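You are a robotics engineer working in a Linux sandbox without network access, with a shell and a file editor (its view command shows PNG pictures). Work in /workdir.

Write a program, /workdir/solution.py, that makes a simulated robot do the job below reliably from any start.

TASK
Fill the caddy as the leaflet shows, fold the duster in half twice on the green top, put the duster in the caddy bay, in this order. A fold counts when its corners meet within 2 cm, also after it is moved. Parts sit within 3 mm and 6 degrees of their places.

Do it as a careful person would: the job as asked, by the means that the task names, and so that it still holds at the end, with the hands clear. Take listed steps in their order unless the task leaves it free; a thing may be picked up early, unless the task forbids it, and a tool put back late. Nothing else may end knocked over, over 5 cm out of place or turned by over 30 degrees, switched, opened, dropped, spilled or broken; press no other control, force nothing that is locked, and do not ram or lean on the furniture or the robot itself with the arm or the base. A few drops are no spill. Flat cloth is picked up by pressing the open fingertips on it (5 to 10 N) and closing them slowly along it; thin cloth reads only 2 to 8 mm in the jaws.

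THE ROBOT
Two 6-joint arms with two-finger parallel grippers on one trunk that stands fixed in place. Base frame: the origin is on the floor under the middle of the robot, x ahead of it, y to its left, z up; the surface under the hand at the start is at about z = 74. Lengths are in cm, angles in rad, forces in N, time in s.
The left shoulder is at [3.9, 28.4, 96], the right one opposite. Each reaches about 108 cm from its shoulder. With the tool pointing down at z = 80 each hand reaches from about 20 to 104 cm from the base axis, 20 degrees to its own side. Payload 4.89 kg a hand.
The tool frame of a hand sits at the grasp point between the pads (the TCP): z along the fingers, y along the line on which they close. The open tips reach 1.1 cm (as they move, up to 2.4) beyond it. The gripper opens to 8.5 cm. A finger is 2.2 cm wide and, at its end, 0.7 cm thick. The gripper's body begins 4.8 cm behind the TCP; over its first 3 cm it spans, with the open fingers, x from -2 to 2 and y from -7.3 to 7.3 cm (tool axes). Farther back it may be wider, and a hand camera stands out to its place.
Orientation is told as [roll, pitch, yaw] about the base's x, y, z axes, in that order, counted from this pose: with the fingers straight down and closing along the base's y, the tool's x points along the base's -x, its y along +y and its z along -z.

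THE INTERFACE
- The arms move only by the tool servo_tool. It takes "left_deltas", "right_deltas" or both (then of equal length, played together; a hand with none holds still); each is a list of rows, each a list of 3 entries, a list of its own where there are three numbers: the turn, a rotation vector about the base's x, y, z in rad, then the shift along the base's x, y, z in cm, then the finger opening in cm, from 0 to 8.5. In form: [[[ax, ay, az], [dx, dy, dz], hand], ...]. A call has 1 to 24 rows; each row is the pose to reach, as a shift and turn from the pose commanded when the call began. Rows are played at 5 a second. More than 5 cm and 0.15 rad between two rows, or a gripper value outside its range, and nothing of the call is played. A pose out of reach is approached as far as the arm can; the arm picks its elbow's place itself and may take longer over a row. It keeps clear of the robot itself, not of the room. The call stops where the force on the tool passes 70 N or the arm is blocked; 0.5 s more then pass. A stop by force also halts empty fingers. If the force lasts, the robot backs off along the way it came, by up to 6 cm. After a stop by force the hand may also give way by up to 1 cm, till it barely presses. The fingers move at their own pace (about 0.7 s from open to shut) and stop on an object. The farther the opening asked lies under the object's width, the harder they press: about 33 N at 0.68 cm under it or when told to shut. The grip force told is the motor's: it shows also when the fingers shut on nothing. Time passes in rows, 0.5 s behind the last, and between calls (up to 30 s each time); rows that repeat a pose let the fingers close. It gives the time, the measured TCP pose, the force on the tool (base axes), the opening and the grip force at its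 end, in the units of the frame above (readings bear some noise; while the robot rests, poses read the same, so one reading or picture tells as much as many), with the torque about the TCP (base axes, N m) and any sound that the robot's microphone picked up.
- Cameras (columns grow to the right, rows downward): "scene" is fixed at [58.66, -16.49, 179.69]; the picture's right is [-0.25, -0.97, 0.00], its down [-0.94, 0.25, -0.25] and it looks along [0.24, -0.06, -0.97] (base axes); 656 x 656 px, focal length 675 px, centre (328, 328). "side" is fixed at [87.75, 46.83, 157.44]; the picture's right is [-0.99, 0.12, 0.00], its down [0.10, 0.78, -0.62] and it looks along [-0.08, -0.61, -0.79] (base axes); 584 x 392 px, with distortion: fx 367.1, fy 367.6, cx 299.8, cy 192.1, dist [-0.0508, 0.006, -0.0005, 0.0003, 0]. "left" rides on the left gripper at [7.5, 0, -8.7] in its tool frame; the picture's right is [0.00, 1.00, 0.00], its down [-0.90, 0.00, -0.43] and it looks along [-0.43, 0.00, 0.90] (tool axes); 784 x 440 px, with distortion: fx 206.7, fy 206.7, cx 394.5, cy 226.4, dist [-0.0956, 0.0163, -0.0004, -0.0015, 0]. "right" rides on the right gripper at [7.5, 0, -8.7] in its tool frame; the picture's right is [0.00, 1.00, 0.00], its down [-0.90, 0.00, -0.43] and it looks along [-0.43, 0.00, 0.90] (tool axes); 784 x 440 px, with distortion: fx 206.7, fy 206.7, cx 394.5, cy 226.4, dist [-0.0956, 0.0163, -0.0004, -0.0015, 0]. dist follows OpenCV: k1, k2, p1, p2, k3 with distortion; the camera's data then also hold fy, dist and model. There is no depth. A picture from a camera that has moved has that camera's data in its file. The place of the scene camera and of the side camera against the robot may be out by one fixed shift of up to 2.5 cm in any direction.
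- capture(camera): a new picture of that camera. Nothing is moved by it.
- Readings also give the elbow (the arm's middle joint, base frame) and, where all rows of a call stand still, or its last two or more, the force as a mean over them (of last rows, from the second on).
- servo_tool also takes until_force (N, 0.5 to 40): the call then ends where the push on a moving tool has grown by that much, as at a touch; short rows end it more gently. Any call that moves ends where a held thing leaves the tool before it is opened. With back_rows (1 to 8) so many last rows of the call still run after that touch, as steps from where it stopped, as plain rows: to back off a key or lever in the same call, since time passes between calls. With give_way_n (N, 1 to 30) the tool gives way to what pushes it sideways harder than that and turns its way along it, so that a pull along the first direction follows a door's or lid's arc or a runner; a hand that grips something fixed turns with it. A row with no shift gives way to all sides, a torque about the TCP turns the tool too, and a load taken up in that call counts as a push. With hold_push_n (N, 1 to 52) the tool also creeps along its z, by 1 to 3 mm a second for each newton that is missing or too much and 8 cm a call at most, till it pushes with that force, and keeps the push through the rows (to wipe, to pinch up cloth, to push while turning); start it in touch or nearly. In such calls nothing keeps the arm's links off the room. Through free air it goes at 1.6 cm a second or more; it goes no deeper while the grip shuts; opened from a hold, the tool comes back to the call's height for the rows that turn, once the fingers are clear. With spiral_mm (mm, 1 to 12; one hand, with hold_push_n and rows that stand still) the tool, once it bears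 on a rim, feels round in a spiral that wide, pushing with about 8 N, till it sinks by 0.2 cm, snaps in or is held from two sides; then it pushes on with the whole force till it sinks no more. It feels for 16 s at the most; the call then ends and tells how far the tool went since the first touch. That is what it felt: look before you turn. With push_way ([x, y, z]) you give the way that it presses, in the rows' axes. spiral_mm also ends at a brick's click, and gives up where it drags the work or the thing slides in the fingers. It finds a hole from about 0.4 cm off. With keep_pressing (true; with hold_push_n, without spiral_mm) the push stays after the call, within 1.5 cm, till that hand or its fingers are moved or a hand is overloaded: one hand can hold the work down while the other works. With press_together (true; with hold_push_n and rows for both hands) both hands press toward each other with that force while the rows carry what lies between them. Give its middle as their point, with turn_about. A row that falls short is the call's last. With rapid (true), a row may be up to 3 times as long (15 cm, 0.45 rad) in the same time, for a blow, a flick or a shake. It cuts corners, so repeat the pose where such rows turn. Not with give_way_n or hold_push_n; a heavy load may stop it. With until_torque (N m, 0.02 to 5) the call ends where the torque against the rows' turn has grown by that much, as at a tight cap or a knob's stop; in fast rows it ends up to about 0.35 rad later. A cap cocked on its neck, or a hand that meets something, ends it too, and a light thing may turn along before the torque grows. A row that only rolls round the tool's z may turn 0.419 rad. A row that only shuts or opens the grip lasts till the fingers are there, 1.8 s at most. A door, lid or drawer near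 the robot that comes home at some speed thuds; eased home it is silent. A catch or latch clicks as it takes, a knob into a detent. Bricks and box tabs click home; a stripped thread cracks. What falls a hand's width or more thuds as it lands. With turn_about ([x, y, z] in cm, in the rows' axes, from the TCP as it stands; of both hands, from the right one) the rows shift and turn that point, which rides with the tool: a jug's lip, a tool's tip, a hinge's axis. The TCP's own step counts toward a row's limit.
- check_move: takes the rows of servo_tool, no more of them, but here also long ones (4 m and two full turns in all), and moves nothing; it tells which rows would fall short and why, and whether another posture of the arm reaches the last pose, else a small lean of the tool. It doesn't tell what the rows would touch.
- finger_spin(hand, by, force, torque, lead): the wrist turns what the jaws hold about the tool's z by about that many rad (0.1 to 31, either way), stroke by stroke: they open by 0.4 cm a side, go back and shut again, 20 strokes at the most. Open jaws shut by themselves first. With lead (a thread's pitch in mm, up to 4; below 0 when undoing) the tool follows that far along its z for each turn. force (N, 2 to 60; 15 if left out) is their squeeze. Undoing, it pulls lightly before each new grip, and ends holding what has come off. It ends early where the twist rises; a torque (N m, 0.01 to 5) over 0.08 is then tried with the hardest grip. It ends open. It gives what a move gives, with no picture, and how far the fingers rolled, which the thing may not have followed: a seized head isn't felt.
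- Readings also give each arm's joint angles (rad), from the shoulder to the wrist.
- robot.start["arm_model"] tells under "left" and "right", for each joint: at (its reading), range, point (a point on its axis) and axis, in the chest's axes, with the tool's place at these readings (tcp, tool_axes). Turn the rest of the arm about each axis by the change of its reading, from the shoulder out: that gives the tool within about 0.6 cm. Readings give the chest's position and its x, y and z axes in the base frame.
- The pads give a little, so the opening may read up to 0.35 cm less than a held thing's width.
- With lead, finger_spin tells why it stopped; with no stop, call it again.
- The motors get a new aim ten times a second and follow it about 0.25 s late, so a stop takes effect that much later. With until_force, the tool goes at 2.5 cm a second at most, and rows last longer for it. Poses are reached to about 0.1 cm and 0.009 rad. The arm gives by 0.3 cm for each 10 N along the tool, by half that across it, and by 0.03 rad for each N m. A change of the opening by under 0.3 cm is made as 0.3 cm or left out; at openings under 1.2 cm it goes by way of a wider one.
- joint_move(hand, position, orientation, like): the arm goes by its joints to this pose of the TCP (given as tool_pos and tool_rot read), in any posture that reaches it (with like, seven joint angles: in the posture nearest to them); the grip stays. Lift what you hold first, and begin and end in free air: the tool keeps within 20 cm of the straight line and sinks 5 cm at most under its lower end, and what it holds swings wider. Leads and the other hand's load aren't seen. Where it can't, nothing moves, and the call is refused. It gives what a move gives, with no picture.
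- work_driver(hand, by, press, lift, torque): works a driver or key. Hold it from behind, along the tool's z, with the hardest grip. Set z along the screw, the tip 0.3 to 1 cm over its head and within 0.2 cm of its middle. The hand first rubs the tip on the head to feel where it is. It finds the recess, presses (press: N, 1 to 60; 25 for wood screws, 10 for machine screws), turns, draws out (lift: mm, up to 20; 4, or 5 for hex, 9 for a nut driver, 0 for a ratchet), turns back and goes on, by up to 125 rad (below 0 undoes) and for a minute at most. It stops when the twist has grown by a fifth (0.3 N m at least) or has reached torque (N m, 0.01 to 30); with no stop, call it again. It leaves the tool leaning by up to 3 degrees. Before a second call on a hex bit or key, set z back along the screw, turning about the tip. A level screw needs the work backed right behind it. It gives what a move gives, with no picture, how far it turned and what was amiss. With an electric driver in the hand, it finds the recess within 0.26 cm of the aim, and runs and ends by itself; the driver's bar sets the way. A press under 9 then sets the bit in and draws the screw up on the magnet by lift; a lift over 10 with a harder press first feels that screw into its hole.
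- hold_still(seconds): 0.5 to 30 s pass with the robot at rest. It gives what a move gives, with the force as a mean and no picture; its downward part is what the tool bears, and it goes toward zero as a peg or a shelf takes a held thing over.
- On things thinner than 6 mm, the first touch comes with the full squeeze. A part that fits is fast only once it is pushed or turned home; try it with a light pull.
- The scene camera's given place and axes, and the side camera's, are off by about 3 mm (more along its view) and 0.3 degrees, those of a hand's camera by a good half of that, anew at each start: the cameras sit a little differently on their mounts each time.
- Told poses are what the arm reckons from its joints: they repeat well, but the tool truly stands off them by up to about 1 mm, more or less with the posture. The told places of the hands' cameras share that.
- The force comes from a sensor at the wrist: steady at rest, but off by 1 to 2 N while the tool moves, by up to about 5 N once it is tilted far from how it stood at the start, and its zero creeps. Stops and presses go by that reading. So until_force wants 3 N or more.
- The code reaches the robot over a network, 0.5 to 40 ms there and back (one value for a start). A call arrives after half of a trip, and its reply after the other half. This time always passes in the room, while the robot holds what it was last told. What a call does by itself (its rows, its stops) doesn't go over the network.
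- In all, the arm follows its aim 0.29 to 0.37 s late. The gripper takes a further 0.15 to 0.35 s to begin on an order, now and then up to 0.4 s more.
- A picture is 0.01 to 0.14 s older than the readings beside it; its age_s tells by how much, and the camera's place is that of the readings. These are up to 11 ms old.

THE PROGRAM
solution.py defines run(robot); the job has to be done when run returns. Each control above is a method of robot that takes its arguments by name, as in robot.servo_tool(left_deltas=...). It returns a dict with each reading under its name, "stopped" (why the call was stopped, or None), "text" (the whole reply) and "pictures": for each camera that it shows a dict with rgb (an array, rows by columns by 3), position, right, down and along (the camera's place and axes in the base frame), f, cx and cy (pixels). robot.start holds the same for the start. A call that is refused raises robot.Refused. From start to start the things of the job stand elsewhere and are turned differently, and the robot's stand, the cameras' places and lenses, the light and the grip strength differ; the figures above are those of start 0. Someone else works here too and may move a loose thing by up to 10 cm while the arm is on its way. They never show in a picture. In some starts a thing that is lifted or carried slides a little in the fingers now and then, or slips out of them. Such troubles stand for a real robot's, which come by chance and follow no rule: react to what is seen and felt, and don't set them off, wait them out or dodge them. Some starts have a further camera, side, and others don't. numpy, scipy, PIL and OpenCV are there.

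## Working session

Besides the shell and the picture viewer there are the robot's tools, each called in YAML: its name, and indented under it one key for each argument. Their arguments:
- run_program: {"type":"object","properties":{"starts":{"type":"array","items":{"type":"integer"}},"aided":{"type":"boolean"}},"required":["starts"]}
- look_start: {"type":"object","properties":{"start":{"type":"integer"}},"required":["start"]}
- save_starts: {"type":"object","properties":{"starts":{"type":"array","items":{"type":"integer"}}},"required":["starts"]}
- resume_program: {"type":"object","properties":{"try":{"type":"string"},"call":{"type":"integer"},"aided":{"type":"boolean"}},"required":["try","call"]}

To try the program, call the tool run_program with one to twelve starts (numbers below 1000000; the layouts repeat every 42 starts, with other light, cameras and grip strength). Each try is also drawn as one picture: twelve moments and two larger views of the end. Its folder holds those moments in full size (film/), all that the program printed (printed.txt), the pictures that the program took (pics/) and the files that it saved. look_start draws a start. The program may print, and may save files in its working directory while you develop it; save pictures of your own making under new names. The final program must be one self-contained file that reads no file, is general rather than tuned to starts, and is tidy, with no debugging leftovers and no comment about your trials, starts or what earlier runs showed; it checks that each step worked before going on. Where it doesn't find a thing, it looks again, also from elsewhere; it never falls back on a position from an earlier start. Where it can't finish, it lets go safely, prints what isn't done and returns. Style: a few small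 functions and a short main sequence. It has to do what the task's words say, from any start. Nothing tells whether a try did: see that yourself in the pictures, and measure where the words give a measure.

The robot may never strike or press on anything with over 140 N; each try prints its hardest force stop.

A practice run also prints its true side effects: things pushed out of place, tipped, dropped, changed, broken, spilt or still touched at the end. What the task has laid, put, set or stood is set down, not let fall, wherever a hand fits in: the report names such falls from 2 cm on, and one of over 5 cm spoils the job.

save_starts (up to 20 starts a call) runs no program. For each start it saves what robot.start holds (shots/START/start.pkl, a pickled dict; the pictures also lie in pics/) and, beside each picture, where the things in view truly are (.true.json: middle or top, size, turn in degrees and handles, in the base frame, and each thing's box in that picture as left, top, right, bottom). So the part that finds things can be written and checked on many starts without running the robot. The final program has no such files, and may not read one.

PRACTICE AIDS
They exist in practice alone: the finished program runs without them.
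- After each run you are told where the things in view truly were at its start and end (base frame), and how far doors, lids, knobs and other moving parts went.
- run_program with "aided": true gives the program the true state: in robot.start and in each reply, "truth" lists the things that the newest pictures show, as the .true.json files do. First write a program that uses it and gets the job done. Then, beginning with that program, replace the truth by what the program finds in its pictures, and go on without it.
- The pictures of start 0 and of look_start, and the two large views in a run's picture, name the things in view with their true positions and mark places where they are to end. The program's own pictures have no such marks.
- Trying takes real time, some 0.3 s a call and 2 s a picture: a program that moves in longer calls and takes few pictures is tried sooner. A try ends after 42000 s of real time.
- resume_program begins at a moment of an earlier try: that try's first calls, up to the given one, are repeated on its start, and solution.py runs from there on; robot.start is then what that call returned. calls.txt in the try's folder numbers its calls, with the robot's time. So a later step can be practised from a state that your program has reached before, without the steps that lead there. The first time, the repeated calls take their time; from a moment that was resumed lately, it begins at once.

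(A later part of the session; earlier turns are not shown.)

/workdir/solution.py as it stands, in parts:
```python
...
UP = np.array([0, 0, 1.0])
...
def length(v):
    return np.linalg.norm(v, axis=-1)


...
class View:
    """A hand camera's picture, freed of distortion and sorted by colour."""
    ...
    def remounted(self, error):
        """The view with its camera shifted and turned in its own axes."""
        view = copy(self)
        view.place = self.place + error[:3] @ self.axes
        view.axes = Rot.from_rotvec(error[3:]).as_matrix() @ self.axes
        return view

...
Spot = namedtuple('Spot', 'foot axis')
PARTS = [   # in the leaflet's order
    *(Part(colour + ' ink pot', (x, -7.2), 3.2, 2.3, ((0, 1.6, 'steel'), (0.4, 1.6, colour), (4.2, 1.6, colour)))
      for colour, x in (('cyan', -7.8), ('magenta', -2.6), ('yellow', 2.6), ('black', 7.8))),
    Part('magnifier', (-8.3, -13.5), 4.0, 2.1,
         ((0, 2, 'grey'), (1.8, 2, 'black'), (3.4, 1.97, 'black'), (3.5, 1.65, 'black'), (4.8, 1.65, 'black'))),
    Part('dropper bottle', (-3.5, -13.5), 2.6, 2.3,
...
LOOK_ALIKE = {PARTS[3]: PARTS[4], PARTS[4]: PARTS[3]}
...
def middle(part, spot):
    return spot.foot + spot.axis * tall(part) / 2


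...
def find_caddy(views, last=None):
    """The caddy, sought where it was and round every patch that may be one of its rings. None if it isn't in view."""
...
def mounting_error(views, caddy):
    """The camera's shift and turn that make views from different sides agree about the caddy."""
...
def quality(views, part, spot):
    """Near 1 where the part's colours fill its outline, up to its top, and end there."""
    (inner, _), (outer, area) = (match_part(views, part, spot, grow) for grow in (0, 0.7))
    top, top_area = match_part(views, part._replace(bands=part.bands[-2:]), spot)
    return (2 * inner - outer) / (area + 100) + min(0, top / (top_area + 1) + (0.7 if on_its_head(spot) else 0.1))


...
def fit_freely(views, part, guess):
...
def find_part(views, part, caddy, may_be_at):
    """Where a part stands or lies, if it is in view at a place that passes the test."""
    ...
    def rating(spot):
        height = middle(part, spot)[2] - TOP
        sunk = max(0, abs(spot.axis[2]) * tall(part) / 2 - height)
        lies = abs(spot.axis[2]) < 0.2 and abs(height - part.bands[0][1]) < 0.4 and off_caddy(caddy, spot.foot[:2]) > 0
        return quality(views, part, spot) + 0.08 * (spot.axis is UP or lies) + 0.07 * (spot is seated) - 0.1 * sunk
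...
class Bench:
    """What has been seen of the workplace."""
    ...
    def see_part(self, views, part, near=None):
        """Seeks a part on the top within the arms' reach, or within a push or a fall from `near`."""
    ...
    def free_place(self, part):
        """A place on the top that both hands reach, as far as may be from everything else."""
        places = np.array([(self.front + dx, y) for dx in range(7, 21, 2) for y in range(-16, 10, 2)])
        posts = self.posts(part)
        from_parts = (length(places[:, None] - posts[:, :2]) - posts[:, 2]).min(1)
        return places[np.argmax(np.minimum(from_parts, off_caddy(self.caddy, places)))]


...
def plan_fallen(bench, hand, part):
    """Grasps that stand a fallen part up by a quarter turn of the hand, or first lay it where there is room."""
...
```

run_program:
  starts: [30,31,32,33,34,35,36,37,38,39,40,41]

```text
start 30: the program ran to its end; ended at 856 s after 429 calls; force stops 0; side effects: none; picture: runs/063_start30/film.png
truly, at the start (base frame, cm): caddy middle [70.3, -39.2, 75.1], turned -4.0 degrees; cyan ink pot middle [83.6, -16.1, 76.1], turned 157.0 degrees; magenta ink pot middle [73.5, 14.5, 76.1], turned 126.0 degrees; yellow ink pot middle [86.7, -2.8, 76.1], turned 85.0 degrees; black ink pot middle [94.1, -7.0, 76.1], turned 109.0 degrees; stand magnifier middle [77.1, -15.0, 76.4], turned 135.0 degrees; dropper bottle middle [90.1, -31.9, 77.5], turned -29.0 degrees; small dabber middle [83.6, 4.9, 76.6], turned -174.0 degrees; round proof stamp middle [73.6, 6.8, 76.5], turned 69.0 degrees; marking crayon middle [65.5, 2.9, 76.3], turned -33.0 degrees; duster middle [68.8, 27.5, 76.2], its own corners [[71.7, 25.3, 74.1], [74.6, 20.0, 75.5], [68.4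, 35.9, 77.5], [70.9, 39.6, 74.8]], 19% lying open; green top top [87.0, 0.0, 74.0], turned -90.0 degrees; caddy bay top [70.7, -33.1, 74.8], turned -4.0 degrees
truly, at the end (base frame, cm): caddy middle [70.3, -39.2, 75.1], turned -4.0 degrees; cyan ink pot middle [62.1, -46.0, 76.9], turned 176.0 degrees; magenta ink pot middle [67.3, -46.2, 76.9], turned 129.0 degrees; yellow ink pot middle [72.4, -46.6, 76.9], turned 102.0 degrees; black ink pot middle [77.7, -46.9, 76.9], turned 126.0 degrees; stand magnifier middle [61.3, -52.1, 77.2], turned 100.0 degrees; dropper bottle middle [66.0, -52.4, 78.3], turned -49.0 degrees; small dabber middle [69.8, -52.6, 77.4], turned 157.0 degrees; round proof stamp middle [77.9, -53.2, 77.3], turned 23.0 degrees; marking crayon middle [73.4, -52.9, 77.1], turned -70.0 degrees; duster middle [70.1, -32.0, 75.2], its own corners [[63.7, -24.9, 75.1], [63.6, -24.7, 74.9], [63.9, -24.8, 75.4], [63.6, -24.8, 75.2]], 27% lying open; green top top [87.0, 0.0, 74.0], turned -90.0 degrees; caddy bay top [70.7, -33.1, 74.8], turned -4.0 degrees

start 31: the program ran to its end; ended at 830 s after 433 calls; force stops 0; side effects: none; picture: runs/063_start31/film.png
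truly, at the start (base frame, cm): caddy middle [74.7, -47.8, 75.1], turned 101.0 degrees; cyan ink pot middle [92.9, -13.8, 76.1], turned -85.0 degrees; magenta ink pot middle [64.2, -17.3, 76.1], turned -125.0 degrees; yellow ink pot middle [74.7, -11.8, 76.1], turned 60.0 degrees; black ink pot middle [58.2, -8.8, 76.1], turned -56.0 degrees; stand magnifier middle [72.0, -5.2, 76.4], turned 25.0 degrees; dropper bottle middle [80.2, -24.9, 77.5], turned 14.0 degrees; small dabber middle [91.7, -7.4, 76.6], turned 117.0 degrees; round proof stamp middle [87.3, 3.5, 76.5], turned -121.0 degrees; marking crayon middle [86.4, -8.3, 76.3], turned 147.0 degrees; duster middle [69.3, 26.7, 76.2], its own corners [[71.0, 29.7, 74.1], [76.1, 21.6, 75.1], [71.5, 32.4, 77.8], [66.7, 39.9, 74.3]], 24% lying open; green top top [87.0, -5.0, 74.0], turned -90.0 degrees; caddy bay top [68.7, -48.9, 74.8], turned 101.0 degrees
truly, at the end (base frame, cm): caddy middle [74.8, -47.8, 75.1], turned 101.0 degrees; cyan ink pot middle [83.3, -54.1, 76.9], turned -123.0 degrees; magenta ink pot middle [82.3, -48.9, 76.9], turned -166.0 degrees; yellow ink pot middle [81.4, -43.9, 76.9], turned 19.0 degrees; black ink pot middle [80.5, -38.8, 76.9], turned -105.0 degrees; stand magnifier middle [89.5, -53.4, 77.2], turned -33.0 degrees; dropper bottle middle [88.6, -48.7, 78.3], turned -49.0 degrees; small dabber middle [87.9, -44.9, 77.4], turned 38.0 degrees; round proof stamp middle [86.6, -37.1, 77.3], turned -133.0 degrees; marking crayon middle [87.4, -41.5, 77.1], turned 65.0 degrees; duster middle [67.9, -47.6, 75.2], its own corners [[60.3, -42.1, 75.2], [60.4, -42.1, 75.1], [59.5, -42.7, 75.0], [59.7, -42.1, 74.9]], 27% lying open; green top top [87.0, -5.0, 74.0], turned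 -90.0 degrees; caddy bay top [68.8, -48.9, 74.8], turned 101.0 degrees

start 32: the program ran to its end; ended at 477 s after 253 calls; force stops 0; side effects: none; picture: runs/063_start32/film.png
truly, at the start (base frame, cm): caddy middle [66.1, -52.5, 75.1], turned -8.0 degrees; cyan ink pot middle [86.5, -27.9, 76.1], turned -136.0 degrees; magenta ink pot middle [80.4, -8.5, 76.1], turned 17.0 degrees; yellow ink pot middle [78.2, -28.6, 76.1], turned 129.0 degrees; black ink pot middle [89.3, -14.8, 76.1], turned -94.0 degrees; stand magnifier middle [71.8, -3.4, 76.4], turned 83.0 degrees; dropper bottle middle [65.4, -12.7, 77.5], turned -49.0 degrees; small dabber middle [82.4, -14.6, 76.6], turned -23.0 degrees; round proof stamp middle [70.2, -26.2, 76.5], turned -107.0 degrees; marking crayon middle [90.8, -5.3, 76.3], turned 148.0 degrees; duster middle [66.2, 17.8, 76.0], its own corners [[69.3, 18.7, 74.1], [75.3, 16.8, 74.2], [57.3, 19.4, 74.1], [60.6, 26.1, 74.1]], 24% lying open; green top top [87.0, -15.0, 74.0], turned -90.0 degrees; caddy bay top [66.9, -46.5, 74.8], turned -8.0 degrees
truly, at the end (base frame, cm): caddy middle [66.5, -53.1, 75.1], turned -7.0 degrees; cyan ink pot middle [57.8, -59.2, 76.9], turned -166.0 degrees; magenta ink pot middle [63.1, -59.9, 76.9], turned 38.0 degrees; yellow ink pot middle [68.2, -60.6, 76.9], turned 161.0 degrees; black ink pot middle [73.3, -61.2, 76.9], turned -70.0 degrees; stand magnifier middle [56.1, -65.2, 77.8], turned 34.0 degrees; dropper bottle middle [65.4, -12.7, 77.5], turned -49.0 degrees; small dabber middle [82.4, -14.6, 76.6], turned -23.0 degrees; round proof stamp middle [70.2, -26.2, 76.5], turned -107.0 degrees; marking crayon middle [90.8, -5.3, 76.3],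 turned 148.0 degrees; duster middle [66.2, 17.8, 76.0], its own corners [[69.3, 18.7, 74.1], [75.3, 16.8, 74.2], [57.3, 19.4, 74.1], [60.6, 26.1, 74.1]], 24% lying open; green top top [87.0, -15.0, 74.0], turned -90.0 degrees; caddy bay top [67.2, -47.0, 74.8], turned -7.0 degrees
Stopped: the magnifier is not in its hole. Not done: fill the caddy; fold the duster twice and put it in the bay; check that the parts still sit in their holes

start 33: the program ran to its end; ended at 955 s after 492 calls; force stops 0; side effects: none; picture: runs/063_start33/film.png
truly, at the start (base frame, cm): caddy middle [73.3, -38.7, 75.1], turned -69.0 degrees; cyan ink pot middle [67.2, -15.3, 76.1], turned 129.0 degrees; magenta ink pot middle [93.1, 7.5, 76.1], turned -99.0 degrees; yellow ink pot middle [76.3, -0.9, 76.1], turned -105.0 degrees; black ink pot middle [83.0, 1.4, 76.1], turned -117.0 degrees; stand magnifier middle [66.8, -1.0, 76.4], turned -179.0 degrees; dropper bottle middle [73.8, -15.2, 77.5], turned -137.0 degrees; small dabber middle [92.2, 19.0, 76.6], turned 84.0 degrees; round proof stamp middle [76.6, 12.3, 76.5], turned -98.0 degrees; marking crayon middle [90.8, 0.6, 76.3], turned -13.0 degrees; duster middle [77.2, 36.3, 76.3], its own corners [[80.7, 34.4, 74.1], [85.2, 31.2, 75.5], [73.3, 42.0, 77.2], [75.9, 48.7, 74.1]], 19% lying open; green top top [87.0, 0.0, 74.0], turned -90.0 degrees; caddy bay top [79.0, -36.5, 74.8], turned -69.0 degrees
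truly, at the end (base frame, cm): caddy middle [73.3, -38.7, 75.1], turned -69.0 degrees; cyan ink pot middle [63.8, -34.0, 76.9], turned 177.0 degrees; magenta ink pot middle [65.7, -38.8, 76.9], turned -165.0 degrees; yellow ink pot middle [67.6, -43.7, 76.9], turned -142.0 degrees; black ink pot middle [69.4, -48.6, 76.9], turned -166.0 degrees; stand magnifier middle [57.8, -35.7, 77.2], turned 149.0 degrees; dropper bottle middle [59.5, -40.2, 78.3], turned 125.0 degrees; small dabber middle [60.8, -43.8, 77.4], turned -12.0 degrees; round proof stamp middle [63.7, -51.3, 77.3], turned -150.0 degrees; marking crayon middle [62.1, -47.1, 77.1], turned -100.0 degrees; duster middle [78.6, -35.5, 75.3], its own corners [[69.3, -32.4, 74.9], [69.4, -32.9, 75.0], [69.8, -31.9, 75.2], [69.8, -32.0, 75.4]], 27% lying open; green top top [87.0, 0.0, 74.0], turned -90.0 degrees; caddy bay top [79.0, -36.5, 74.8], turned -69.0 degrees

start 34: the program ran to its end; ended at 817 s after 423 calls; force stops 0; side effects: none; picture: runs/063_start34/film.png
truly, at the start (base frame, cm): caddy middle [68.1, -48.1, 75.1], turned -175.0 degrees; cyan ink pot middle [75.6, -15.0, 76.1], turned -179.0 degrees; magenta ink pot middle [91.7, -23.0, 76.1], turned 169.0 degrees; yellow ink pot middle [62.2, -14.1, 76.1], turned 49.0 degrees; black ink pot middle [76.4, -21.9, 76.1], turned -148.0 degrees; stand magnifier middle [89.0, -39.1, 76.4], turned 176.0 degrees; dropper bottle middle [82.9, -23.7, 77.5], turned 108.0 degrees; small dabber middle [89.4, -28.8, 76.6], turned -144.0 degrees; round proof stamp middle [86.2, -14.6, 76.5], turned 57.0 degrees; marking crayon middle [94.0, -13.7, 76.3], turned 45.0 degrees; duster middle [73.4, 16.2, 75.9],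 its own corners [[76.9, 15.1, 74.1], [81.2, 8.9, 75.6], [71.4, 22.9, 74.1], [75.2, 27.4, 74.1]], 25% lying open; green top top [87.0, -15.0, 74.0], turned -90.0 degrees; caddy bay top [68.6, -54.2, 74.8], turned -175.0 degrees
truly, at the end (base frame, cm): caddy middle [68.0, -48.1, 75.1], turned -175.0 degrees; cyan ink pot middle [75.1, -40.4, 76.9], turned 160.0 degrees; magenta ink pot middle [70.0, -40.8, 76.9], turned 124.0 degrees; yellow ink pot middle [64.7, -41.2, 76.9], turned -2.0 degrees; black ink pot middle [59.6, -41.6, 76.9], turned -176.0 degrees; stand magnifier middle [75.1, -34.1, 77.2], turned -136.0 degrees; dropper bottle middle [70.3, -34.4, 78.3], turned 128.0 degrees; small dabber middle [66.5, -34.8, 77.4], turned -150.0 degrees; round proof stamp middle [58.5, -35.5, 77.3], turned 40.0 degrees; marking crayon middle [62.9, -35.1, 77.1], turned 49.0 degrees; duster middle [67.6, -53.3, 75.1], its own corners [[60.6, -47.4, 75.5], [60.2, -47.3, 75.2], [60.1, -47.6, 75.1], [59.9, -47.3, 74.9]], 27% lying open; green top top [87.0, -15.0, 74.0], turned -90.0 degrees; caddy bay top [68.5, -54.2, 74.8], turned -175.0 degrees

start 35: the program ran to its end; ended at 886 s after 453 calls; force stops 0; side effects: none; picture: runs/063_start35/film.png
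truly, at the start (base frame, cm): caddy middle [84.9, -48.3, 75.1], turned 43.0 degrees; cyan ink pot middle [97.4, -2.6, 76.1], turned 54.0 degrees; magenta ink pot middle [82.1, -20.1, 76.1], turned 74.0 degrees; yellow ink pot middle [83.3, -13.8, 76.1], turned -60.0 degrees; black ink pot middle [95.5, -18.6, 76.1], turned 156.0 degrees; stand magnifier middle [90.3, -8.9, 76.4], turned 119.0 degrees; dropper bottle middle [76.8, -23.4, 77.5], turned -35.0 degrees; small dabber middle [74.8, -4.9, 76.6], turned -10.0 degrees; round proof stamp middle [103.9, -23.6, 76.5], turned -157.0 degrees; marking crayon middle [88.6, 8.6, 76.3], turned 94.0 degrees; duster middle [75.0, 20.7, 75.9], its own corners [[78.2, 22.1, 74.1], [84.9, 20.3, 74.9], [69.7, 23.3, 75.4], [70.6, 33.1, 74.1]], 26% lying open; green top top [97.0, -10.0, 74.0], turned -90.0 degrees; caddy bay top [80.7, -43.9, 74.8], turned 43.0 degrees
truly, at the end (base frame, cm): caddy middle [85.0, -47.9, 75.1], turned 44.0 degrees; cyan ink pot middle [84.5, -58.5, 76.9], turned 38.0 degrees; magenta ink pot middle [88.2, -54.9, 76.9], turned 59.0 degrees; yellow ink pot middle [91.9, -51.4, 76.9], turned -84.0 degrees; black ink pot middle [95.7, -47.7, 76.9], turned 148.0 degrees; stand magnifier middle [88.5, -63.3, 77.2], turned 82.0 degrees; dropper bottle middle [91.9, -60.0, 78.3], turned -10.0 degrees; small dabber middle [94.6, -57.3, 77.4], turned 13.0 degrees; round proof stamp middle [100.4, -51.7, 77.3], turned -141.0 degrees; marking crayon middle [97.2, -54.9, 77.1], turned 115.0 degrees; duster middle [79.7, -43.1, 75.2], its own corners [[70.0, -43.5, 75.1], [70.0, -43.5, 74.9], [70.5, -42.9, 75.4], [70.2, -43.0, 75.1]], 27% lying open; green top top [97.0, -10.0, 74.0], turned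 -90.0 degrees; caddy bay top [80.8, -43.5, 74.8], turned 44.0 degrees

start 36: the program ran to its end; ended at 931 s after 455 calls; force stops 0; side effects: none; picture: runs/063_start36/film.png
truly, at the start (base frame, cm): caddy middle [83.7, -46.2, 75.1], turned 85.0 degrees; cyan ink pot middle [74.0, -8.2, 76.1], turned 167.0 degrees; magenta ink pot middle [93.7, -18.1, 76.1], turned -20.0 degrees; yellow ink pot middle [70.6, -28.2, 76.1], turned -108.0 degrees; black ink pot middle [64.1, -4.8, 76.1], turned -41.0 degrees; stand magnifier middle [94.1, -6.4, 76.4], turned 133.0 degrees; dropper bottle middle [100.3, -29.1, 77.5], turned -139.0 degrees; small dabber middle [87.2, 1.0, 76.6], turned 110.0 degrees; round proof stamp middle [77.8, -18.7, 76.5], turned -138.0 degrees; marking crayon middle [88.1, -9.6, 76.3], turned 106.0 degrees; duster middle [78.4, 25.6, 76.3], its own corners [[80.1, 24.7, 74.1], [83.5, 17.4, 74.4], [73.3, 33.7, 74.1], [78.8, 37.4, 74.1]], 21% lying open; green top top [92.0, -10.0, 74.0], turned -90.0 degrees; caddy bay top [77.6, -45.6, 74.8], turned 85.0 degrees
truly, at the end (base frame, cm): caddy middle [83.8, -45.9, 75.1], turned 84.0 degrees; cyan ink pot middle [90.2, -54.5, 76.9], turned 113.0 degrees; magenta ink pot middle [90.8, -49.4, 76.9], turned -76.0 degrees; yellow ink pot middle [91.3, -44.2, 76.9], turned -155.0 degrees; black ink pot middle [91.9, -38.9, 76.9], turned -69.0 degrees; stand magnifier middle [96.4, -55.6, 77.2], turned 57.0 degrees; dropper bottle middle [96.8, -50.8, 78.3], turned 142.0 degrees; small dabber middle [97.2, -47.1, 77.4], turned 9.0 degrees; round proof stamp middle [98.2, -39.1, 77.3], turned -153.0 degrees; marking crayon middle [97.6, -43.6, 77.1],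 turned 14.0 degrees; duster middle [77.4, -44.3, 75.2], its own corners [[71.2, -36.8, 75.1], [71.6, -37.1, 75.3], [70.9, -37.1, 74.9], [70.7, -37.4, 75.0]], 27% lying open; green top top [92.0, -10.0, 74.0], turned -90.0 degrees; caddy bay top [77.7, -45.3, 74.8], turned 84.0 degrees

start 37: the program ran to its end; ended at 707 s after 401 calls; force stops 0; side effects: none; picture: runs/063_start37/film.png
truly, at the start (base frame, cm): caddy middle [72.7, -56.6, 75.1], turned -87.0 degrees; cyan ink pot middle [56.1, -24.4, 76.1], turned 140.0 degrees; magenta ink pot middle [80.7, -22.2, 76.1], turned 134.0 degrees; yellow ink pot middle [76.4, -34.0, 76.1], turned 46.0 degrees; black ink pot middle [68.5, -17.5, 76.1], turned 50.0 degrees; stand magnifier middle [68.5, -28.7, 76.4], turned -177.0 degrees; dropper bottle middle [91.4, -32.9, 77.5], turned -84.0 degrees; small dabber middle [82.5, -33.4, 76.6], turned -75.0 degrees; round proof stamp middle [92.7, -24.6, 76.5], turned 166.0 degrees; marking crayon middle [79.1, -27.3, 76.3], turned 157.0 degrees; duster middle [78.0, 6.8, 76.2], its own corners [[80.4, 7.5, 74.1], [86.6, 4.2, 75.7], [69.5, 7.2, 74.5], [75.7, 17.9, 74.1]], 22% lying open; green top top [87.0, -20.0, 74.0], turned -90.0 degrees; caddy bay top [78.8, -56.4, 74.8], turned -87.0 degrees
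truly, at the end (base frame, cm): caddy middle [72.7, -56.6, 75.1], turned -88.0 degrees; cyan ink pot middle [65.1, -49.2, 76.9], turned 175.0 degrees; magenta ink pot middle [65.4, -54.4, 76.9], turned 81.0 degrees; yellow ink pot middle [65.6, -59.4, 76.9], turned 2.0 degrees; black ink pot middle [65.9, -64.7, 76.9], turned -5.0 degrees; stand magnifier middle [58.9, -48.9, 77.2], turned 161.0 degrees; dropper bottle middle [59.1, -53.6, 78.3], turned 177.0 degrees; small dabber middle [59.3, -57.5, 77.4], turned -145.0 degrees; round proof stamp middle [92.7, -24.6, 76.5], turned 166.0 degrees; marking crayon middle [58.7, -15.8, 74.8], turned 105.0 degrees; duster middle [78.0, 6.8, 76.2], its own corners [[80.4, 7.5, 74.1], [86.6, 4.2, 75.7], [69.5, 7.2, 74.5], [75.7, 17.9, 74.1]], 22% lying open; green top top [87.0, -20.0, 74.0], turned -90.0 degrees; caddy bay top [78.8, -56.4, 74.8], turned -88.0 degrees
Stopped: the crayon is not in its hole. Not done: fill the caddy; fold the duster twice and put it in the bay; check that the parts still sit in their holes

start 38: the program ran to its end; ended at 925 s after 470 calls; force stops 0; side effects: none; picture: runs/063_start38/film.png
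truly, at the start (base frame, cm): caddy middle [76.4, -44.1, 75.1], turned 106.0 degrees; cyan ink pot middle [75.7, -16.1, 76.1], turned -93.0 degrees; magenta ink pot middle [85.4, 18.5, 76.1], turned 172.0 degrees; yellow ink pot middle [88.9, -7.7, 76.1], turned -103.0 degrees; black ink pot middle [76.2, -4.1, 76.1], turned -62.0 degrees; stand magnifier middle [94.7, 0.5, 76.4], turned 72.0 degrees; dropper bottle middle [63.8, -9.5, 77.5], turned -91.0 degrees; small dabber middle [64.3, 11.0, 76.6], turned -145.0 degrees; round proof stamp middle [95.9, -22.5, 76.5], turned -46.0 degrees; marking crayon middle [66.0, -2.7, 76.3], turned -11.0 degrees; duster middle [67.7, 27.1, 75.9], its own corners [[71.4, 26.8, 74.1], [77.2, 25.4, 75.8], [61.9, 30.7, 74.1], [66.9, 38.0, 74.1]], 24% lying open; green top top [87.0, -5.0, 74.0], turned -90.0 degrees; caddy bay top [70.5, -45.8, 74.8], turned 106.0 degrees
truly, at the end (base frame, cm): caddy middle [76.4, -44.1, 75.1], turned 106.0 degrees; cyan ink pot middle [85.5, -49.5, 76.9], turned -118.0 degrees; magenta ink pot middle [84.1, -44.5, 76.9], turned 104.0 degrees; yellow ink pot middle [82.6, -39.5, 76.9], turned -145.0 degrees; black ink pot middle [81.1, -34.6, 76.9], turned -101.0 degrees; stand magnifier middle [91.7, -48.2, 77.2], turned -4.0 degrees; dropper bottle middle [90.3, -43.6, 78.3], turned -164.0 degrees; small dabber middle [89.2, -40.1, 77.4], turned 125.0 degrees; round proof stamp middle [86.9, -32.2, 77.3], turned -72.0 degrees; marking crayon middle [88.2, -36.6, 77.1], turned -89.0 degrees; duster middle [69.5, -45.3, 75.3], its own corners [[61.0, -40.8, 75.2], [61.6, -41.0, 75.7], [60.7, -40.6, 74.9], [60.9, -40.8, 75.1]], 27% lying open; green top top [87.0, -5.0, 74.0], turned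 -90.0 degrees; caddy bay top [70.5, -45.8, 74.8], turned 106.0 degrees

start 39: the program ran to its end; ended at 1001 s after 540 calls; force stops 2, the hardest at 74 N; side effects: none; picture: runs/063_start39/film.png
truly, at the start (base frame, cm): caddy middle [77.0, -27.8, 75.1], turned -106.0 degrees; cyan ink pot middle [58.6, 8.4, 76.1], turned 0.0 degrees; magenta ink pot middle [64.8, 7.6, 76.1], turned 127.0 degrees; yellow ink pot middle [67.4, -2.1, 76.1], turned 128.0 degrees; black ink pot middle [89.6, 4.8, 76.1], turned 84.0 degrees; stand magnifier middle [77.0, 24.1, 76.4], turned -19.0 degrees; dropper bottle middle [80.4, -4.0, 77.5], turned -175.0 degrees; small dabber middle [77.5, 5.1, 76.6], turned 41.0 degrees; round proof stamp middle [83.3, 3.7, 76.5], turned -33.0 degrees; marking crayon middle [86.5, 13.3, 76.3], turned -77.0 degrees; duster middle [77.8, 41.0, 75.9], its own corners [[82.4, 38.0, 74.1], [84.1, 34.1, 75.9], [71.2, 47.5, 74.1], [81.8, 50.4, 74.1]], 25% lying open; green top top [87.0, 10.0, 74.0], turned -90.0 degrees; caddy bay top [82.9, -29.5, 74.8], turned -106.0 degrees
truly, at the end (base frame, cm): caddy middle [77.1, -27.8, 75.1], turned -106.0 degrees; cyan ink pot middle [72.3, -18.3, 76.9], turned -10.0 degrees; magenta ink pot middle [71.0, -23.3, 76.9], turned 132.0 degrees; yellow ink pot middle [69.5, -28.4, 76.9], turned -142.0 degrees; black ink pot middle [68.1, -33.2, 76.9], turned 103.0 degrees; stand magnifier middle [66.5, -16.2, 77.2], turned -45.0 degrees; dropper bottle middle [65.2, -20.7, 78.3], turned -100.0 degrees; small dabber middle [64.1, -24.4, 77.4], turned 76.0 degrees; round proof stamp middle [61.9, -32.1, 77.3], turned -63.0 degrees; marking crayon middle [63.1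, -27.8, 77.1], turned -36.0 degrees; duster middle [81.9, -29.8, 75.2], its own corners [[74.1, -35.2, 75.1], [73.9, -35.2, 74.9], [73.7, -34.2, 75.5], [73.7, -34.9, 75.5]], 27% lying open; green top top [87.0, 10.0, 74.0], turned -90.0 degrees; caddy bay top [83.0, -29.5, 74.8], turned -106.0 degrees

start 40: the program ran to its end; ended at 807 s after 403 calls; force stops 0; side effects: none; picture: runs/063_start40/film.png
truly, at the start (base frame, cm): caddy middle [76.5, -39.8, 75.1], turned -81.0 degrees; cyan ink pot middle [64.2, -21.8, 76.1], turned -30.0 degrees; magenta ink pot middle [73.3, -21.4, 76.1], turned 107.0 degrees; yellow ink pot middle [75.6, -14.8, 76.1], turned -106.0 degrees; black ink pot middle [82.5, -15.8, 76.1], turned 101.0 degrees; stand magnifier middle [88.8, -18.5, 76.4], turned -55.0 degrees; dropper bottle middle [84.9, -7.2, 77.5], turned -70.0 degrees; small dabber middle [71.2, -9.5, 76.6], turned -56.0 degrees; round proof stamp middle [93.5, 1.4, 76.5], turned 2.0 degrees; marking crayon middle [76.0, 1.9, 76.3], turned -81.0 degrees; duster middle [72.2, 23.1, 75.6], its own corners [[75.6, 23.3, 74.1], [80.6, 17.8, 76.8], [67.2, 28.8, 74.1], [70.2, 34.3, 74.1]], 24% lying open; green top top [87.0, -10.0, 74.0], turned -90.0 degrees; caddy bay top [82.5, -38.8, 74.8], turned -81.0 degrees
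truly, at the end (base frame, cm): caddy middle [76.6, -39.7, 75.1], turned -81.0 degrees; cyan ink pot middle [68.4, -33.1, 76.9], turned 9.0 degrees; magenta ink pot middle [69.2, -38.2, 76.9], turned 57.0 degrees; yellow ink pot middle [70.0, -43.3, 76.9], turned -161.0 degrees; black ink pot middle [70.7, -48.5, 76.9], turned 49.0 degrees; stand magnifier middle [62.2, -33.6, 77.2], turned -67.0 degrees; dropper bottle middle [62.9, -38.3, 78.3], turned -179.0 degrees; small dabber middle [63.3, -42.0, 77.4], turned -146.0 degrees; round proof stamp middle [64.6, -50.0, 77.3], turned -53.0 degrees; marking crayon middle [63.9, -45.5, 77.1], turned 172.0 degrees; duster middle [82.2, -37.8, 75.2], its own corners [[74.3, -32.3, 75.4], [74.0, -32.2, 75.2], [74.3, -32.5, 75.0], [74.3, -32.1, 74.9]], 27% lying open; green top top [87.0, -10.0, 74.0], turned -90.0 degrees; caddy bay top [82.7, -38.8, 74.8], turned -81.0 degrees

start 41: the program ran to its end; ended at 896 s after 465 calls; force stops 0; side effects: none; picture: runs/063_start41/film.png
truly, at the start (base frame, cm): caddy middle [72.5, -47.6, 75.1], turned -119.0 degrees; cyan ink pot middle [83.4, 12.6, 76.1], turned 34.0 degrees; magenta ink pot middle [66.9, -11.4, 76.1], turned 41.0 degrees; yellow ink pot middle [76.7, -10.6, 76.1], turned -103.0 degrees; black ink pot middle [67.7, -17.4, 76.1], turned 123.0 degrees; stand magnifier middle [74.0, -24.1, 76.4], turned -89.0 degrees; dropper bottle middle [62.3, -19.0, 77.5], turned 7.0 degrees; small dabber middle [90.5, -11.2, 76.6], turned 21.0 degrees; round proof stamp middle [77.3, -3.1, 76.5], turned 5.0 degrees; marking crayon middle [89.8, -16.4, 76.3], turned -110.0 degrees; duster middle [68.6, 27.8, 76.4], its own corners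 [[71.8, 26.2, 74.1], [78.1, 23.7, 74.1], [61.1, 21.0, 74.1], [67.1, 34.7, 74.1]], 24% lying open; green top top [87.0, -10.0, 74.0], turned -90.0 degrees; caddy bay top [77.8, -50.6, 74.8], turned -119.0 degrees
truly, at the end (base frame, cm): caddy middle [72.3, -47.2, 75.1], turned -119.0 degrees; cyan ink pot middle [69.8, -36.9, 76.9], turned 6.0 degrees; magenta ink pot middle [67.2, -41.4, 76.9], turned 44.0 degrees; yellow ink pot middle [64.6, -46.0, 76.9], turned -99.0 degrees; black ink pot middle [62.3, -50.5, 76.9], turned 37.0 degrees; stand magnifier middle [64.5, -33.4, 77.2], turned -98.0 degrees; dropper bottle middle [62.2, -37.7, 78.3], turned 78.0 degrees; small dabber middle [60.4, -41.0, 77.4], turned 54.0 degrees; round proof stamp middle [56.5, -48.1, 77.3], turned -41.0 degrees; marking crayon middle [58.6, -44.1, 77.1], turned -50.0 degrees; duster middle [76.4, -50.2, 75.2], its own corners [[67.4, -53.1, 75.2], [67.1, -53.7, 75.1], [67.0, -53.6, 74.9], [67.6, -52.6, 75.6]], 27% lying open; green top top [87.0, -10.0, 74.0], turned -90.0 degrees; caddy bay top [77.6, -50.1, 74.8], turned -119.0 degrees
```

```bash
cd /workdir; cat zp.py; for s in 32 37 39; do ls runs/063_start$s/pics/*.png | sed 's/.*\///;s/_right.png//;s/_left.png/L/' | tr '\n' ' ' | cut -c1-520; echo; done; grep -v "capture$\|servo_tool$" runs/063_start39/calls.txt | head -5
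```

```text
import sys,json,glob,cv2,numpy as np
ims=[]
for a in sys.argv[1:]:
    run,p,ks=a.split(':'); p=np.array(eval(p)); fs=sorted(glob.glob(f'runs/{run}/pics/*.png'))
    for k in eval('['+ks+']'):
        j=json.load(open(fs[k][:-3]+'json')); im=cv2.imread(fs[k]); L=np.array([[j['f'],0,j['cx']],[0,j['fy'],j['cy']],[0,0,1]])
        im=cv2.undistort(im,L,np.array(j['dist'])); s=L@np.array([j['right'],j['down'],j['along']])@(p-j['position'])
        n=int(14*j['f']/s[2]); im=cv2.getRectSubPix(im,(n,n),(s[0]/s[2],s[1]/s[2]))
        ims.append(cv2.resize(im,(200,200),interpolation=cv2.INTER_CUBIC))
n=min(len(ims),5); ims+=[ims[0]*0]*(-len(ims)%n)
cv2.imwrite('v/m.png',np.vstack([np.hstack(ims[i:i+n]) for i in range(0,len(ims),n)]))
000L 000 000_scene.png 000_side.png 004L 008 010 012 015 017 020 023 027L 032 035 043 052 054 057 059 067 074 077 079 081 089 096 099 101 103 111 118 120 122 124 132 140 142 146L 149 151 153 157L 160 162 165 168L 172 174 176 179L 183 185 187 190 193 195 197 200L 204 206 208 211 213 215 218 221L 224 226 228 232L 235 237 239 243L 246 248 250 253L 257 259 261 264 266 268 270 274L 277 279 281 284 287 289 291 

000L 000 000_scene.png 000_side.png 003L 007 010 012 015 017 020 023 027L 032 035 043 050 053 055 058 066 073 075 078 080 087 095 097 099 102 109 116 118 121 123 130 137 139 141 144 151 158 160 162 164 171 179 181 184 186 196 198 200 202 214 217 229 231 243 245 257 259 271 273 285 287 299 301 313 315 327 329 341 343 354 357 368 370 382 384 396 398 409 411 423 425 437 439 

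000L 000 000_scene.png 000_side.png 004L 008 010 012 015 017 019 023L 027 030 032 035 037 040 042 046L 052 054 062 069 071 074 076 084 091 093 096 098 106 109 111 113 122 125 127 129 140 142 155 157 167 169 171 174 180 187 189 191 193 200 207 209 212L 216 218 220 223 226 232 239 241 243 245 252 258 261 263 265 271 278 280 282 284 295L 297L 311 314 320 328 330 332 334 340 347 349 352L 362L 371L 400L 409L 426L 427 432L 433 446L 465L 473L 490L 491 504L 514L 524L 545 555 558 560 562 564 566 568 570 572 574 576 578 581 
```

```bash
cd /workdir && sed -n '126,151p;180,291p' src/2_see.py
```

```text
# ---------------------------------------------------------------- the caddy and its parts

# hole: in the caddy's axes; width: in the jaws; grip: the fingertips' height over its foot;
# bands: (height, radius, colour) from the foot up
Part = namedtuple('Part', 'name hole width grip bands')
Spot = namedtuple('Spot', 'foot axis')

PARTS = [   # in the leaflet's order
    *(Part(colour + ' ink pot', (x, -7.2), 3.2, 2.3, ((0, 1.6, 'steel'), (0.4, 1.6, colour), (4.2, 1.6, colour)))
      for colour, x in (('cyan', -7.8), ('magenta', -2.6), ('yellow', 2.6), ('black', 7.8))),
    Part('magnifier', (-8.3, -13.5), 4.0, 2.1,
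         ((0, 2, 'grey'), (1.8, 2, 'black'), (3.4, 1.97, 'black'), (3.5, 1.65, 'black'), (4.8, 1.65, 'black'))),
    Part('dropper bottle', (-3.5, -13.5), 2.6, 2.3,
         ((0, 1.3, 'white'), (1.6, 1.3, 'green'), (3.3, 1.3, 'white'), (4, 1.3, 'white'), (4.6, 0.78, 'green'),
          (6, 0.78, 'green'), (7, 0.3, 'green'))),
    Part('dabber', (0.3, -13.5), 1.7, 2.6,
         tuple((z, r, 'brown') for z, r in ((0, 1.1), (1.4, 1.1), (1.5, 0.65), (3.9, 0.65), (4, 0.85), (5.2, 0.85)))),
    Part('crayon', (3.9, -13.5), 1.6, 2.1, tuple((z, r, 'purple') for z, r in ((0, 0.78), (3.6, 0.78), (4.6, 0.3)))),
    Part('stamp', (8.4, -13.5), 2.5, 2.6,
         tuple((z, r, 'red') for z, r in ((0, 1.8), (1.5, 1.8), (1.6, 0.75), (3.4, 0.75), (3.5, 1.25), (5, 1.25))))]
LOOK_ALIKE = {PARTS[3]: PARTS[4], PARTS[4]: PARTS[3]}
CADDY_CORNERS = [(x, y) for x in (-11, 11) for y in (-17, 17)]
CADDY_WALLS = [*product(np.linspace(-10.6, 10.6, 30), (-16.6, -4.4, 16.6)),
               *product((-10.6, 10.6), np.linspace(-16.6, 16.6, 46))]


def level(xy, height):
    return np.c_[xy, np.full(len(xy), TOP + height)]


def match_caddy(views, caddy):
    pieces = [(np.vstack([level(on_caddy(caddy, CADDY_CORNERS), height) for height in (0, RIM)]), 'wood')]
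    for pot in PARTS[:4]:
        for radius, colour in ((2.2, pot.bands[1][2]), (1.65, 'wood')):
            pieces.append((level(on_caddy(caddy, pot.hole + radius * CIRCLE), RIM), colour))
    return sum(view.match(pieces) for view in views)


def find_caddy(views, last=None):
    """The caddy, sought where it was and round every patch that may be one of its rings. None if it isn't in view."""
    def score(caddy):
        return match_caddy(views, caddy)[0]
    rings = [np.r_[place[:2] - turned(pot.hole, turn), turn] for view in views for pot in PARTS[:3]
             for place in view.patches([pot.bands[1][2]], RIM) for turn in angle_of(CIRCLE)]
    guesses = [guess + [0, 0, turn] for guess in sorted(rings, key=score)[-2:] for turn in (0, np.pi)]
    fits = [best_near(score, guess, [0.6, 0.6, 0.04]) for guess in [last, *guesses] if guess is not None]
    if not fits:
        return None
    caddy = max(fits, key=score)
    likeness, area = match_caddy(views, caddy)
    log('   caddy?', caddy, likeness / max(area, 1), area) if likeness < 0.3 * area or area < 8000 else None
    needed = 0.4 if last is None else 0.2   # later on, its parts hide much of it
    return caddy if area > 5000 and likeness > needed * area else None


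def mounting_error(views, caddy):
    """The camera's shift and turn that make views from different sides agree about the caddy."""
    usual = np.repeat([0.15, 0.003], 3)

    def score(p):
        return match_caddy([view.remounted(p[:6]) for view in views], p[6:])[0] - 5 * np.sum((p[:6] / usual) ** 2)
    return best_near(score, np.r_[np.zeros(6), caddy], np.r_[usual, 0.15, 0.15, 0.005])[:6]


def match_part(views, part, spot, grow=0.0):
    across = unit(np.cross(spot.axis, [0.6, 0.7, 0.1]))
    ring = CIRCLE @ [across, np.cross(spot.axis, across)]
    ends = grow * np.linspace(-1, 1, len(part.bands))
    hidden = RIM - FLOOR if spot.foot[2] == TOP + FLOOR else 0
    rims = [spot.foot + (max(z, hidden) + end) * spot.axis + (radius + grow) * ring
            for (z, radius, _), end in zip(part.bands, ends)]
    pieces = [(np.vstack(rims[k:k + 2]), band[2]) for k, band in enumerate(part.bands[:-1])]
    centre = middle(part, spot)
    return sum(view.match(pieces if (view.place - centre) @ spot.axis > 0 else pieces[::-1]) for view in views)


def quality(views, part, spot):
    """Near 1 where the part's colours fill its outline, up to its top, and end there."""
    (inner, _), (outer, area) = (match_part(views, part, spot, grow) for grow in (0, 0.7))
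    top, top_area = match_part(views, part._replace(bands=part.bands[-2:]), spot)
    return (2 * inner - outer) / (area + 100) + min(0, top / (top_area + 1) + (0.7 if on_its_head(spot) else 0.1))


def fit_upright(views, part, xy, height):
    def spot(p):
        return Spot(np.r_[p, TOP + height], UP)
    return spot(best_near(lambda p: match_part(views, part, spot(p))[0], xy, [0.5, 0.5]))


def fit_freely(views, part, guess):
    sideways = np.linalg.svd([guess.axis])[2][1:]

    def spot(p):
        axis = unit(guess.axis + p[3:] @ sideways)
        return Spot(p[:3] - axis * tall(part) / 2, axis)
    start = np.r_[middle(part, guess), 0, 0]
    return spot(best_near(lambda p: match_part(views, part, spot(p))[0], start, [0.5, 0.5, 1, 0.3, 0.3]))


def fit_in_hole(views, part, foot):
    """A part whose foot is in its hole: upright, unless it is clearly wedged aslant."""
    slope = best_near(lambda p: match_part(views, part, Spot(foot, unit(np.r_[p, 1])))[0], np.zeros(2), [0.1, 0.1])
    log('   aslant', np.degrees(slope)) if length(slope) > 0.09 else None
    return Spot(foot, unit(np.r_[slope, 1]) if length(slope) > 0.11 else UP)


def find_part(views, part, caddy, may_be_at):
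    """Where a part stands or lies, if it is in view at a place that passes the test."""
    for view, pot in product(views, PARTS[:4]):
        view.ignore(np.array([level(on_caddy(caddy, pot.hole + radius * CIRCLE), RIM) for radius in (1.65, 2.3)]))
    colours = [colour for _, _, colour in part.bands if colour != 'steel']
    seated = Spot(np.r_[on_caddy(caddy, part.hole), TOP + FLOOR], UP)

    def rating(spot):
        height = middle(part, spot)[2] - TOP
        sunk = max(0, abs(spot.axis[2]) * tall(part) / 2 - height)
        lies = abs(spot.axis[2]) < 0.2 and abs(height - part.bands[0][1]) < 0.4 and off_caddy(caddy, spot.foot[:2]) > 0
        return quality(views, part, spot) + 0.08 * (spot.axis is UP or lies) + 0.07 * (spot is seated) - 0.1 * sunk
    fits = []
    for height, axes in ((2.5, [UP, -UP]), (part.bands[0][1], np.c_[CIRCLE, np.zeros(24)][::2])):
        guesses = [max((Spot(place - axis * tall(part) / 2, axis) for axis in axes), key=rating)
                   for view in views for place in view.patches(colours, height) if may_be_at(place[:2])]
        fits += [fit_freely(views, part, guess) for guess in sorted(guesses, key=rating)[-4:]]
    for spot in sorted(fits, key=rating)[-2:]:
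        place = middle(part, spot)[:2]
        fits.append(fit_upright(views, part, place, 0 if off_caddy(caddy, place) else RIM))
        fits.append(fit_freely(views, part, Spot(spot.foot + tall(part) * spot.axis, -spot.axis)))
    fits = [spot for spot in fits + [seated] if may_be_at(spot.foot[:2]) and abs(spot.foot[2] - TOP - 3) < 6]
    keep_fit(part, [(rating(spot), spot) for spot in fits], None if len(views) > 2 else 1)  #D
    if may_be_at(seated.foot[:2]) and rating(seated) > 0.55:
        fits = [spot for spot in fits if length(middle(part, spot) - middle(part, seated)) < 4]
    twin = LOOK_ALIKE.get(part)
    for spot in sorted(fits, key=rating, reverse=True):
        if rating(spot) > 0.4 and (twin is None or rating(spot) > quality(views, twin, fit_freely(views, twin, spot))):
            return fit_in_hole(views, part, spot.foot) if spot is seated else spot
    return None
```

```bash
cd /workdir && python zp.py 063_start32:56.5,-65.2,77:35,36,37,41 063_start37:58.7,-15.8,75:48,50,52,54,56,58,60,62,70,80,84 && sed -n '128,141p' runs/063_start32/calls.txt | tr '\n' ';'
```

```text
128 256.9 s capture;129 260.1 s servo_tool;130 263.7 s servo_tool;131 263.7 s capture;132 266.0 s servo_tool;133 266.0 s capture;134 268.2 s servo_tool;135 268.3 s capture;136 272.5 s servo_tool;137 276.1 s servo_tool;138 276.1 s capture;139 279.3 s servo_tool;140 282.9 s servo_tool;141 282.9 s capture;
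```

View /workdir/v/m.png

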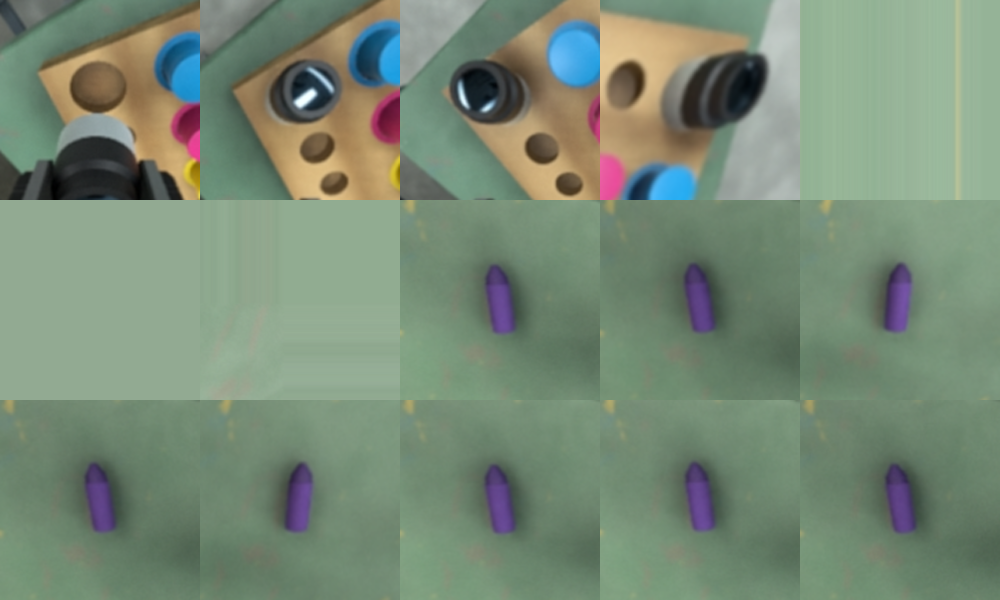

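```bash
cd /workdir && cat > off.py <<'E'
import json,glob,cv2,numpy as np,sys
import solution as S
from solution import *
np.set_printoptions(precision=2,suppress=True)
def load(run):
    fs=sorted(glob.glob(f'runs/{run}/pics/*.png'))
    def raw(k):
        j={a:np.array(b) if isinstance(b,list) else b for a,b in json.load(open(fs[k][:-3]+'json')).items()}; j['rgb']=cv2.imread(fs[k])[:,:,::-1].copy(); return View(j)
    close=[raw(k) for k in (8,9,10)]; c=find_caddy(close); m=mounting_error(close,c)
    return (lambda k: raw(k).remounted(m*('right' in fs[k]))),c
E
cat > t31.py <<'E'
from off import *
src=open('solution.py').read().replace("    twin = LOOK_ALIKE.get(part)\n","    twin = LOOK_ALIKE.get(part)\n    print('  seated %.2f'%rating(seated))\n    for s in sorted(fits,key=rating)[-3:]: print('  %.2f'%rating(s),middle(part,s),s.axis,twin and '%.2f'%quality(views,twin,fit_freely(views,twin,s)))\n")
exec(src)
V,c=load('063_start32'); views=[V(36),V(37)]; c=find_caddy(views,c); print(c)
print(find_part(views,PARTS[4],c,lambda p:length(p-[56.5,-65.2])<4))
V,c=load('063_start37'); b=Bench(); b.caddy=c; b.front=51; b.duster=np.array([78,6.8]); b.spots[PARTS[8]]=Spot(np.array([92.7,-24.6,74]),UP)
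for k in (54,56,58):
    views=[V(k),V(k+1)]; b.see_part(views,PARTS[7],np.array([58.7,-15.8])); print(b.free_place(PARTS[7]),*[(round(g.room,2),g.pose) for g in plan_fallen(b,'right',PARTS[7])])
E
python t31.py
```

```text
[ 66.48 -53.09  -0.12]
  seated 0.37
  0.47 [ 55.74 -65.    78.6 ] [0. 0. 1.] 0.50
  0.47 [ 55.75 -65.01  78.6 ] [0. 0. 1.] 0.50
  0.48 [ 56.   -65.13  77.78] [-0.25  0.1   0.96] 0.51
None
  seated 0.15
  0.92 [ 59.16 -15.7   74.82] [ 0.96  0.24 -0.1 ] None
  0.95 [ 58.88 -15.77  74.79] [-0.96 -0.25  0.15] None
  0.95 [ 58.89 -15.78  74.77] [-0.96 -0.25  0.13] None
[ 58 -16] (np.float64(1.2), array([ 58.12, -15.98,  74.2 ,   0.25,   0.  ,   0.  ])) (np.float64(1.2), array([ 58.  , -16.  ,  74.2 ,   0.26,   0.  ,   0.  ]))
  seated 0.15
  0.92 [ 58.97 -15.8   74.83] [0.95 0.3  0.13] None
  0.95 [ 58.85 -15.84  74.8 ] [-0.96 -0.27  0.06] None
  0.95 [ 58.79 -15.85  74.78] [-0.95 -0.27  0.15] None
[ 58 -16] (np.float64(1.19), array([ 58.03, -16.06,  74.2 ,   0.27,   0.  ,   0.  ])) (np.float64(1.2), array([ 58.  , -16.  ,  74.2 ,   0.26,   0.  ,   0.  ]))
  seated 0.15
  0.92 [ 59.03 -15.8   74.77] [0.97 0.25 0.06] None
  0.94 [ 58.81 -15.87  74.72] [-0.97 -0.24  0.07] None
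  0.95 [ 58.83 -15.87  74.72] [-0.96 -0.24  0.14] None
[ 58 -16] (np.float64(1.2), array([ 58.06, -16.06,  74.2 ,   0.24,   0.  ,   0.  ])) (np.float64(1.2), array([ 58.  , -16.  ,  74.2 ,   0.26,   0.  ,   0.  ]))
```

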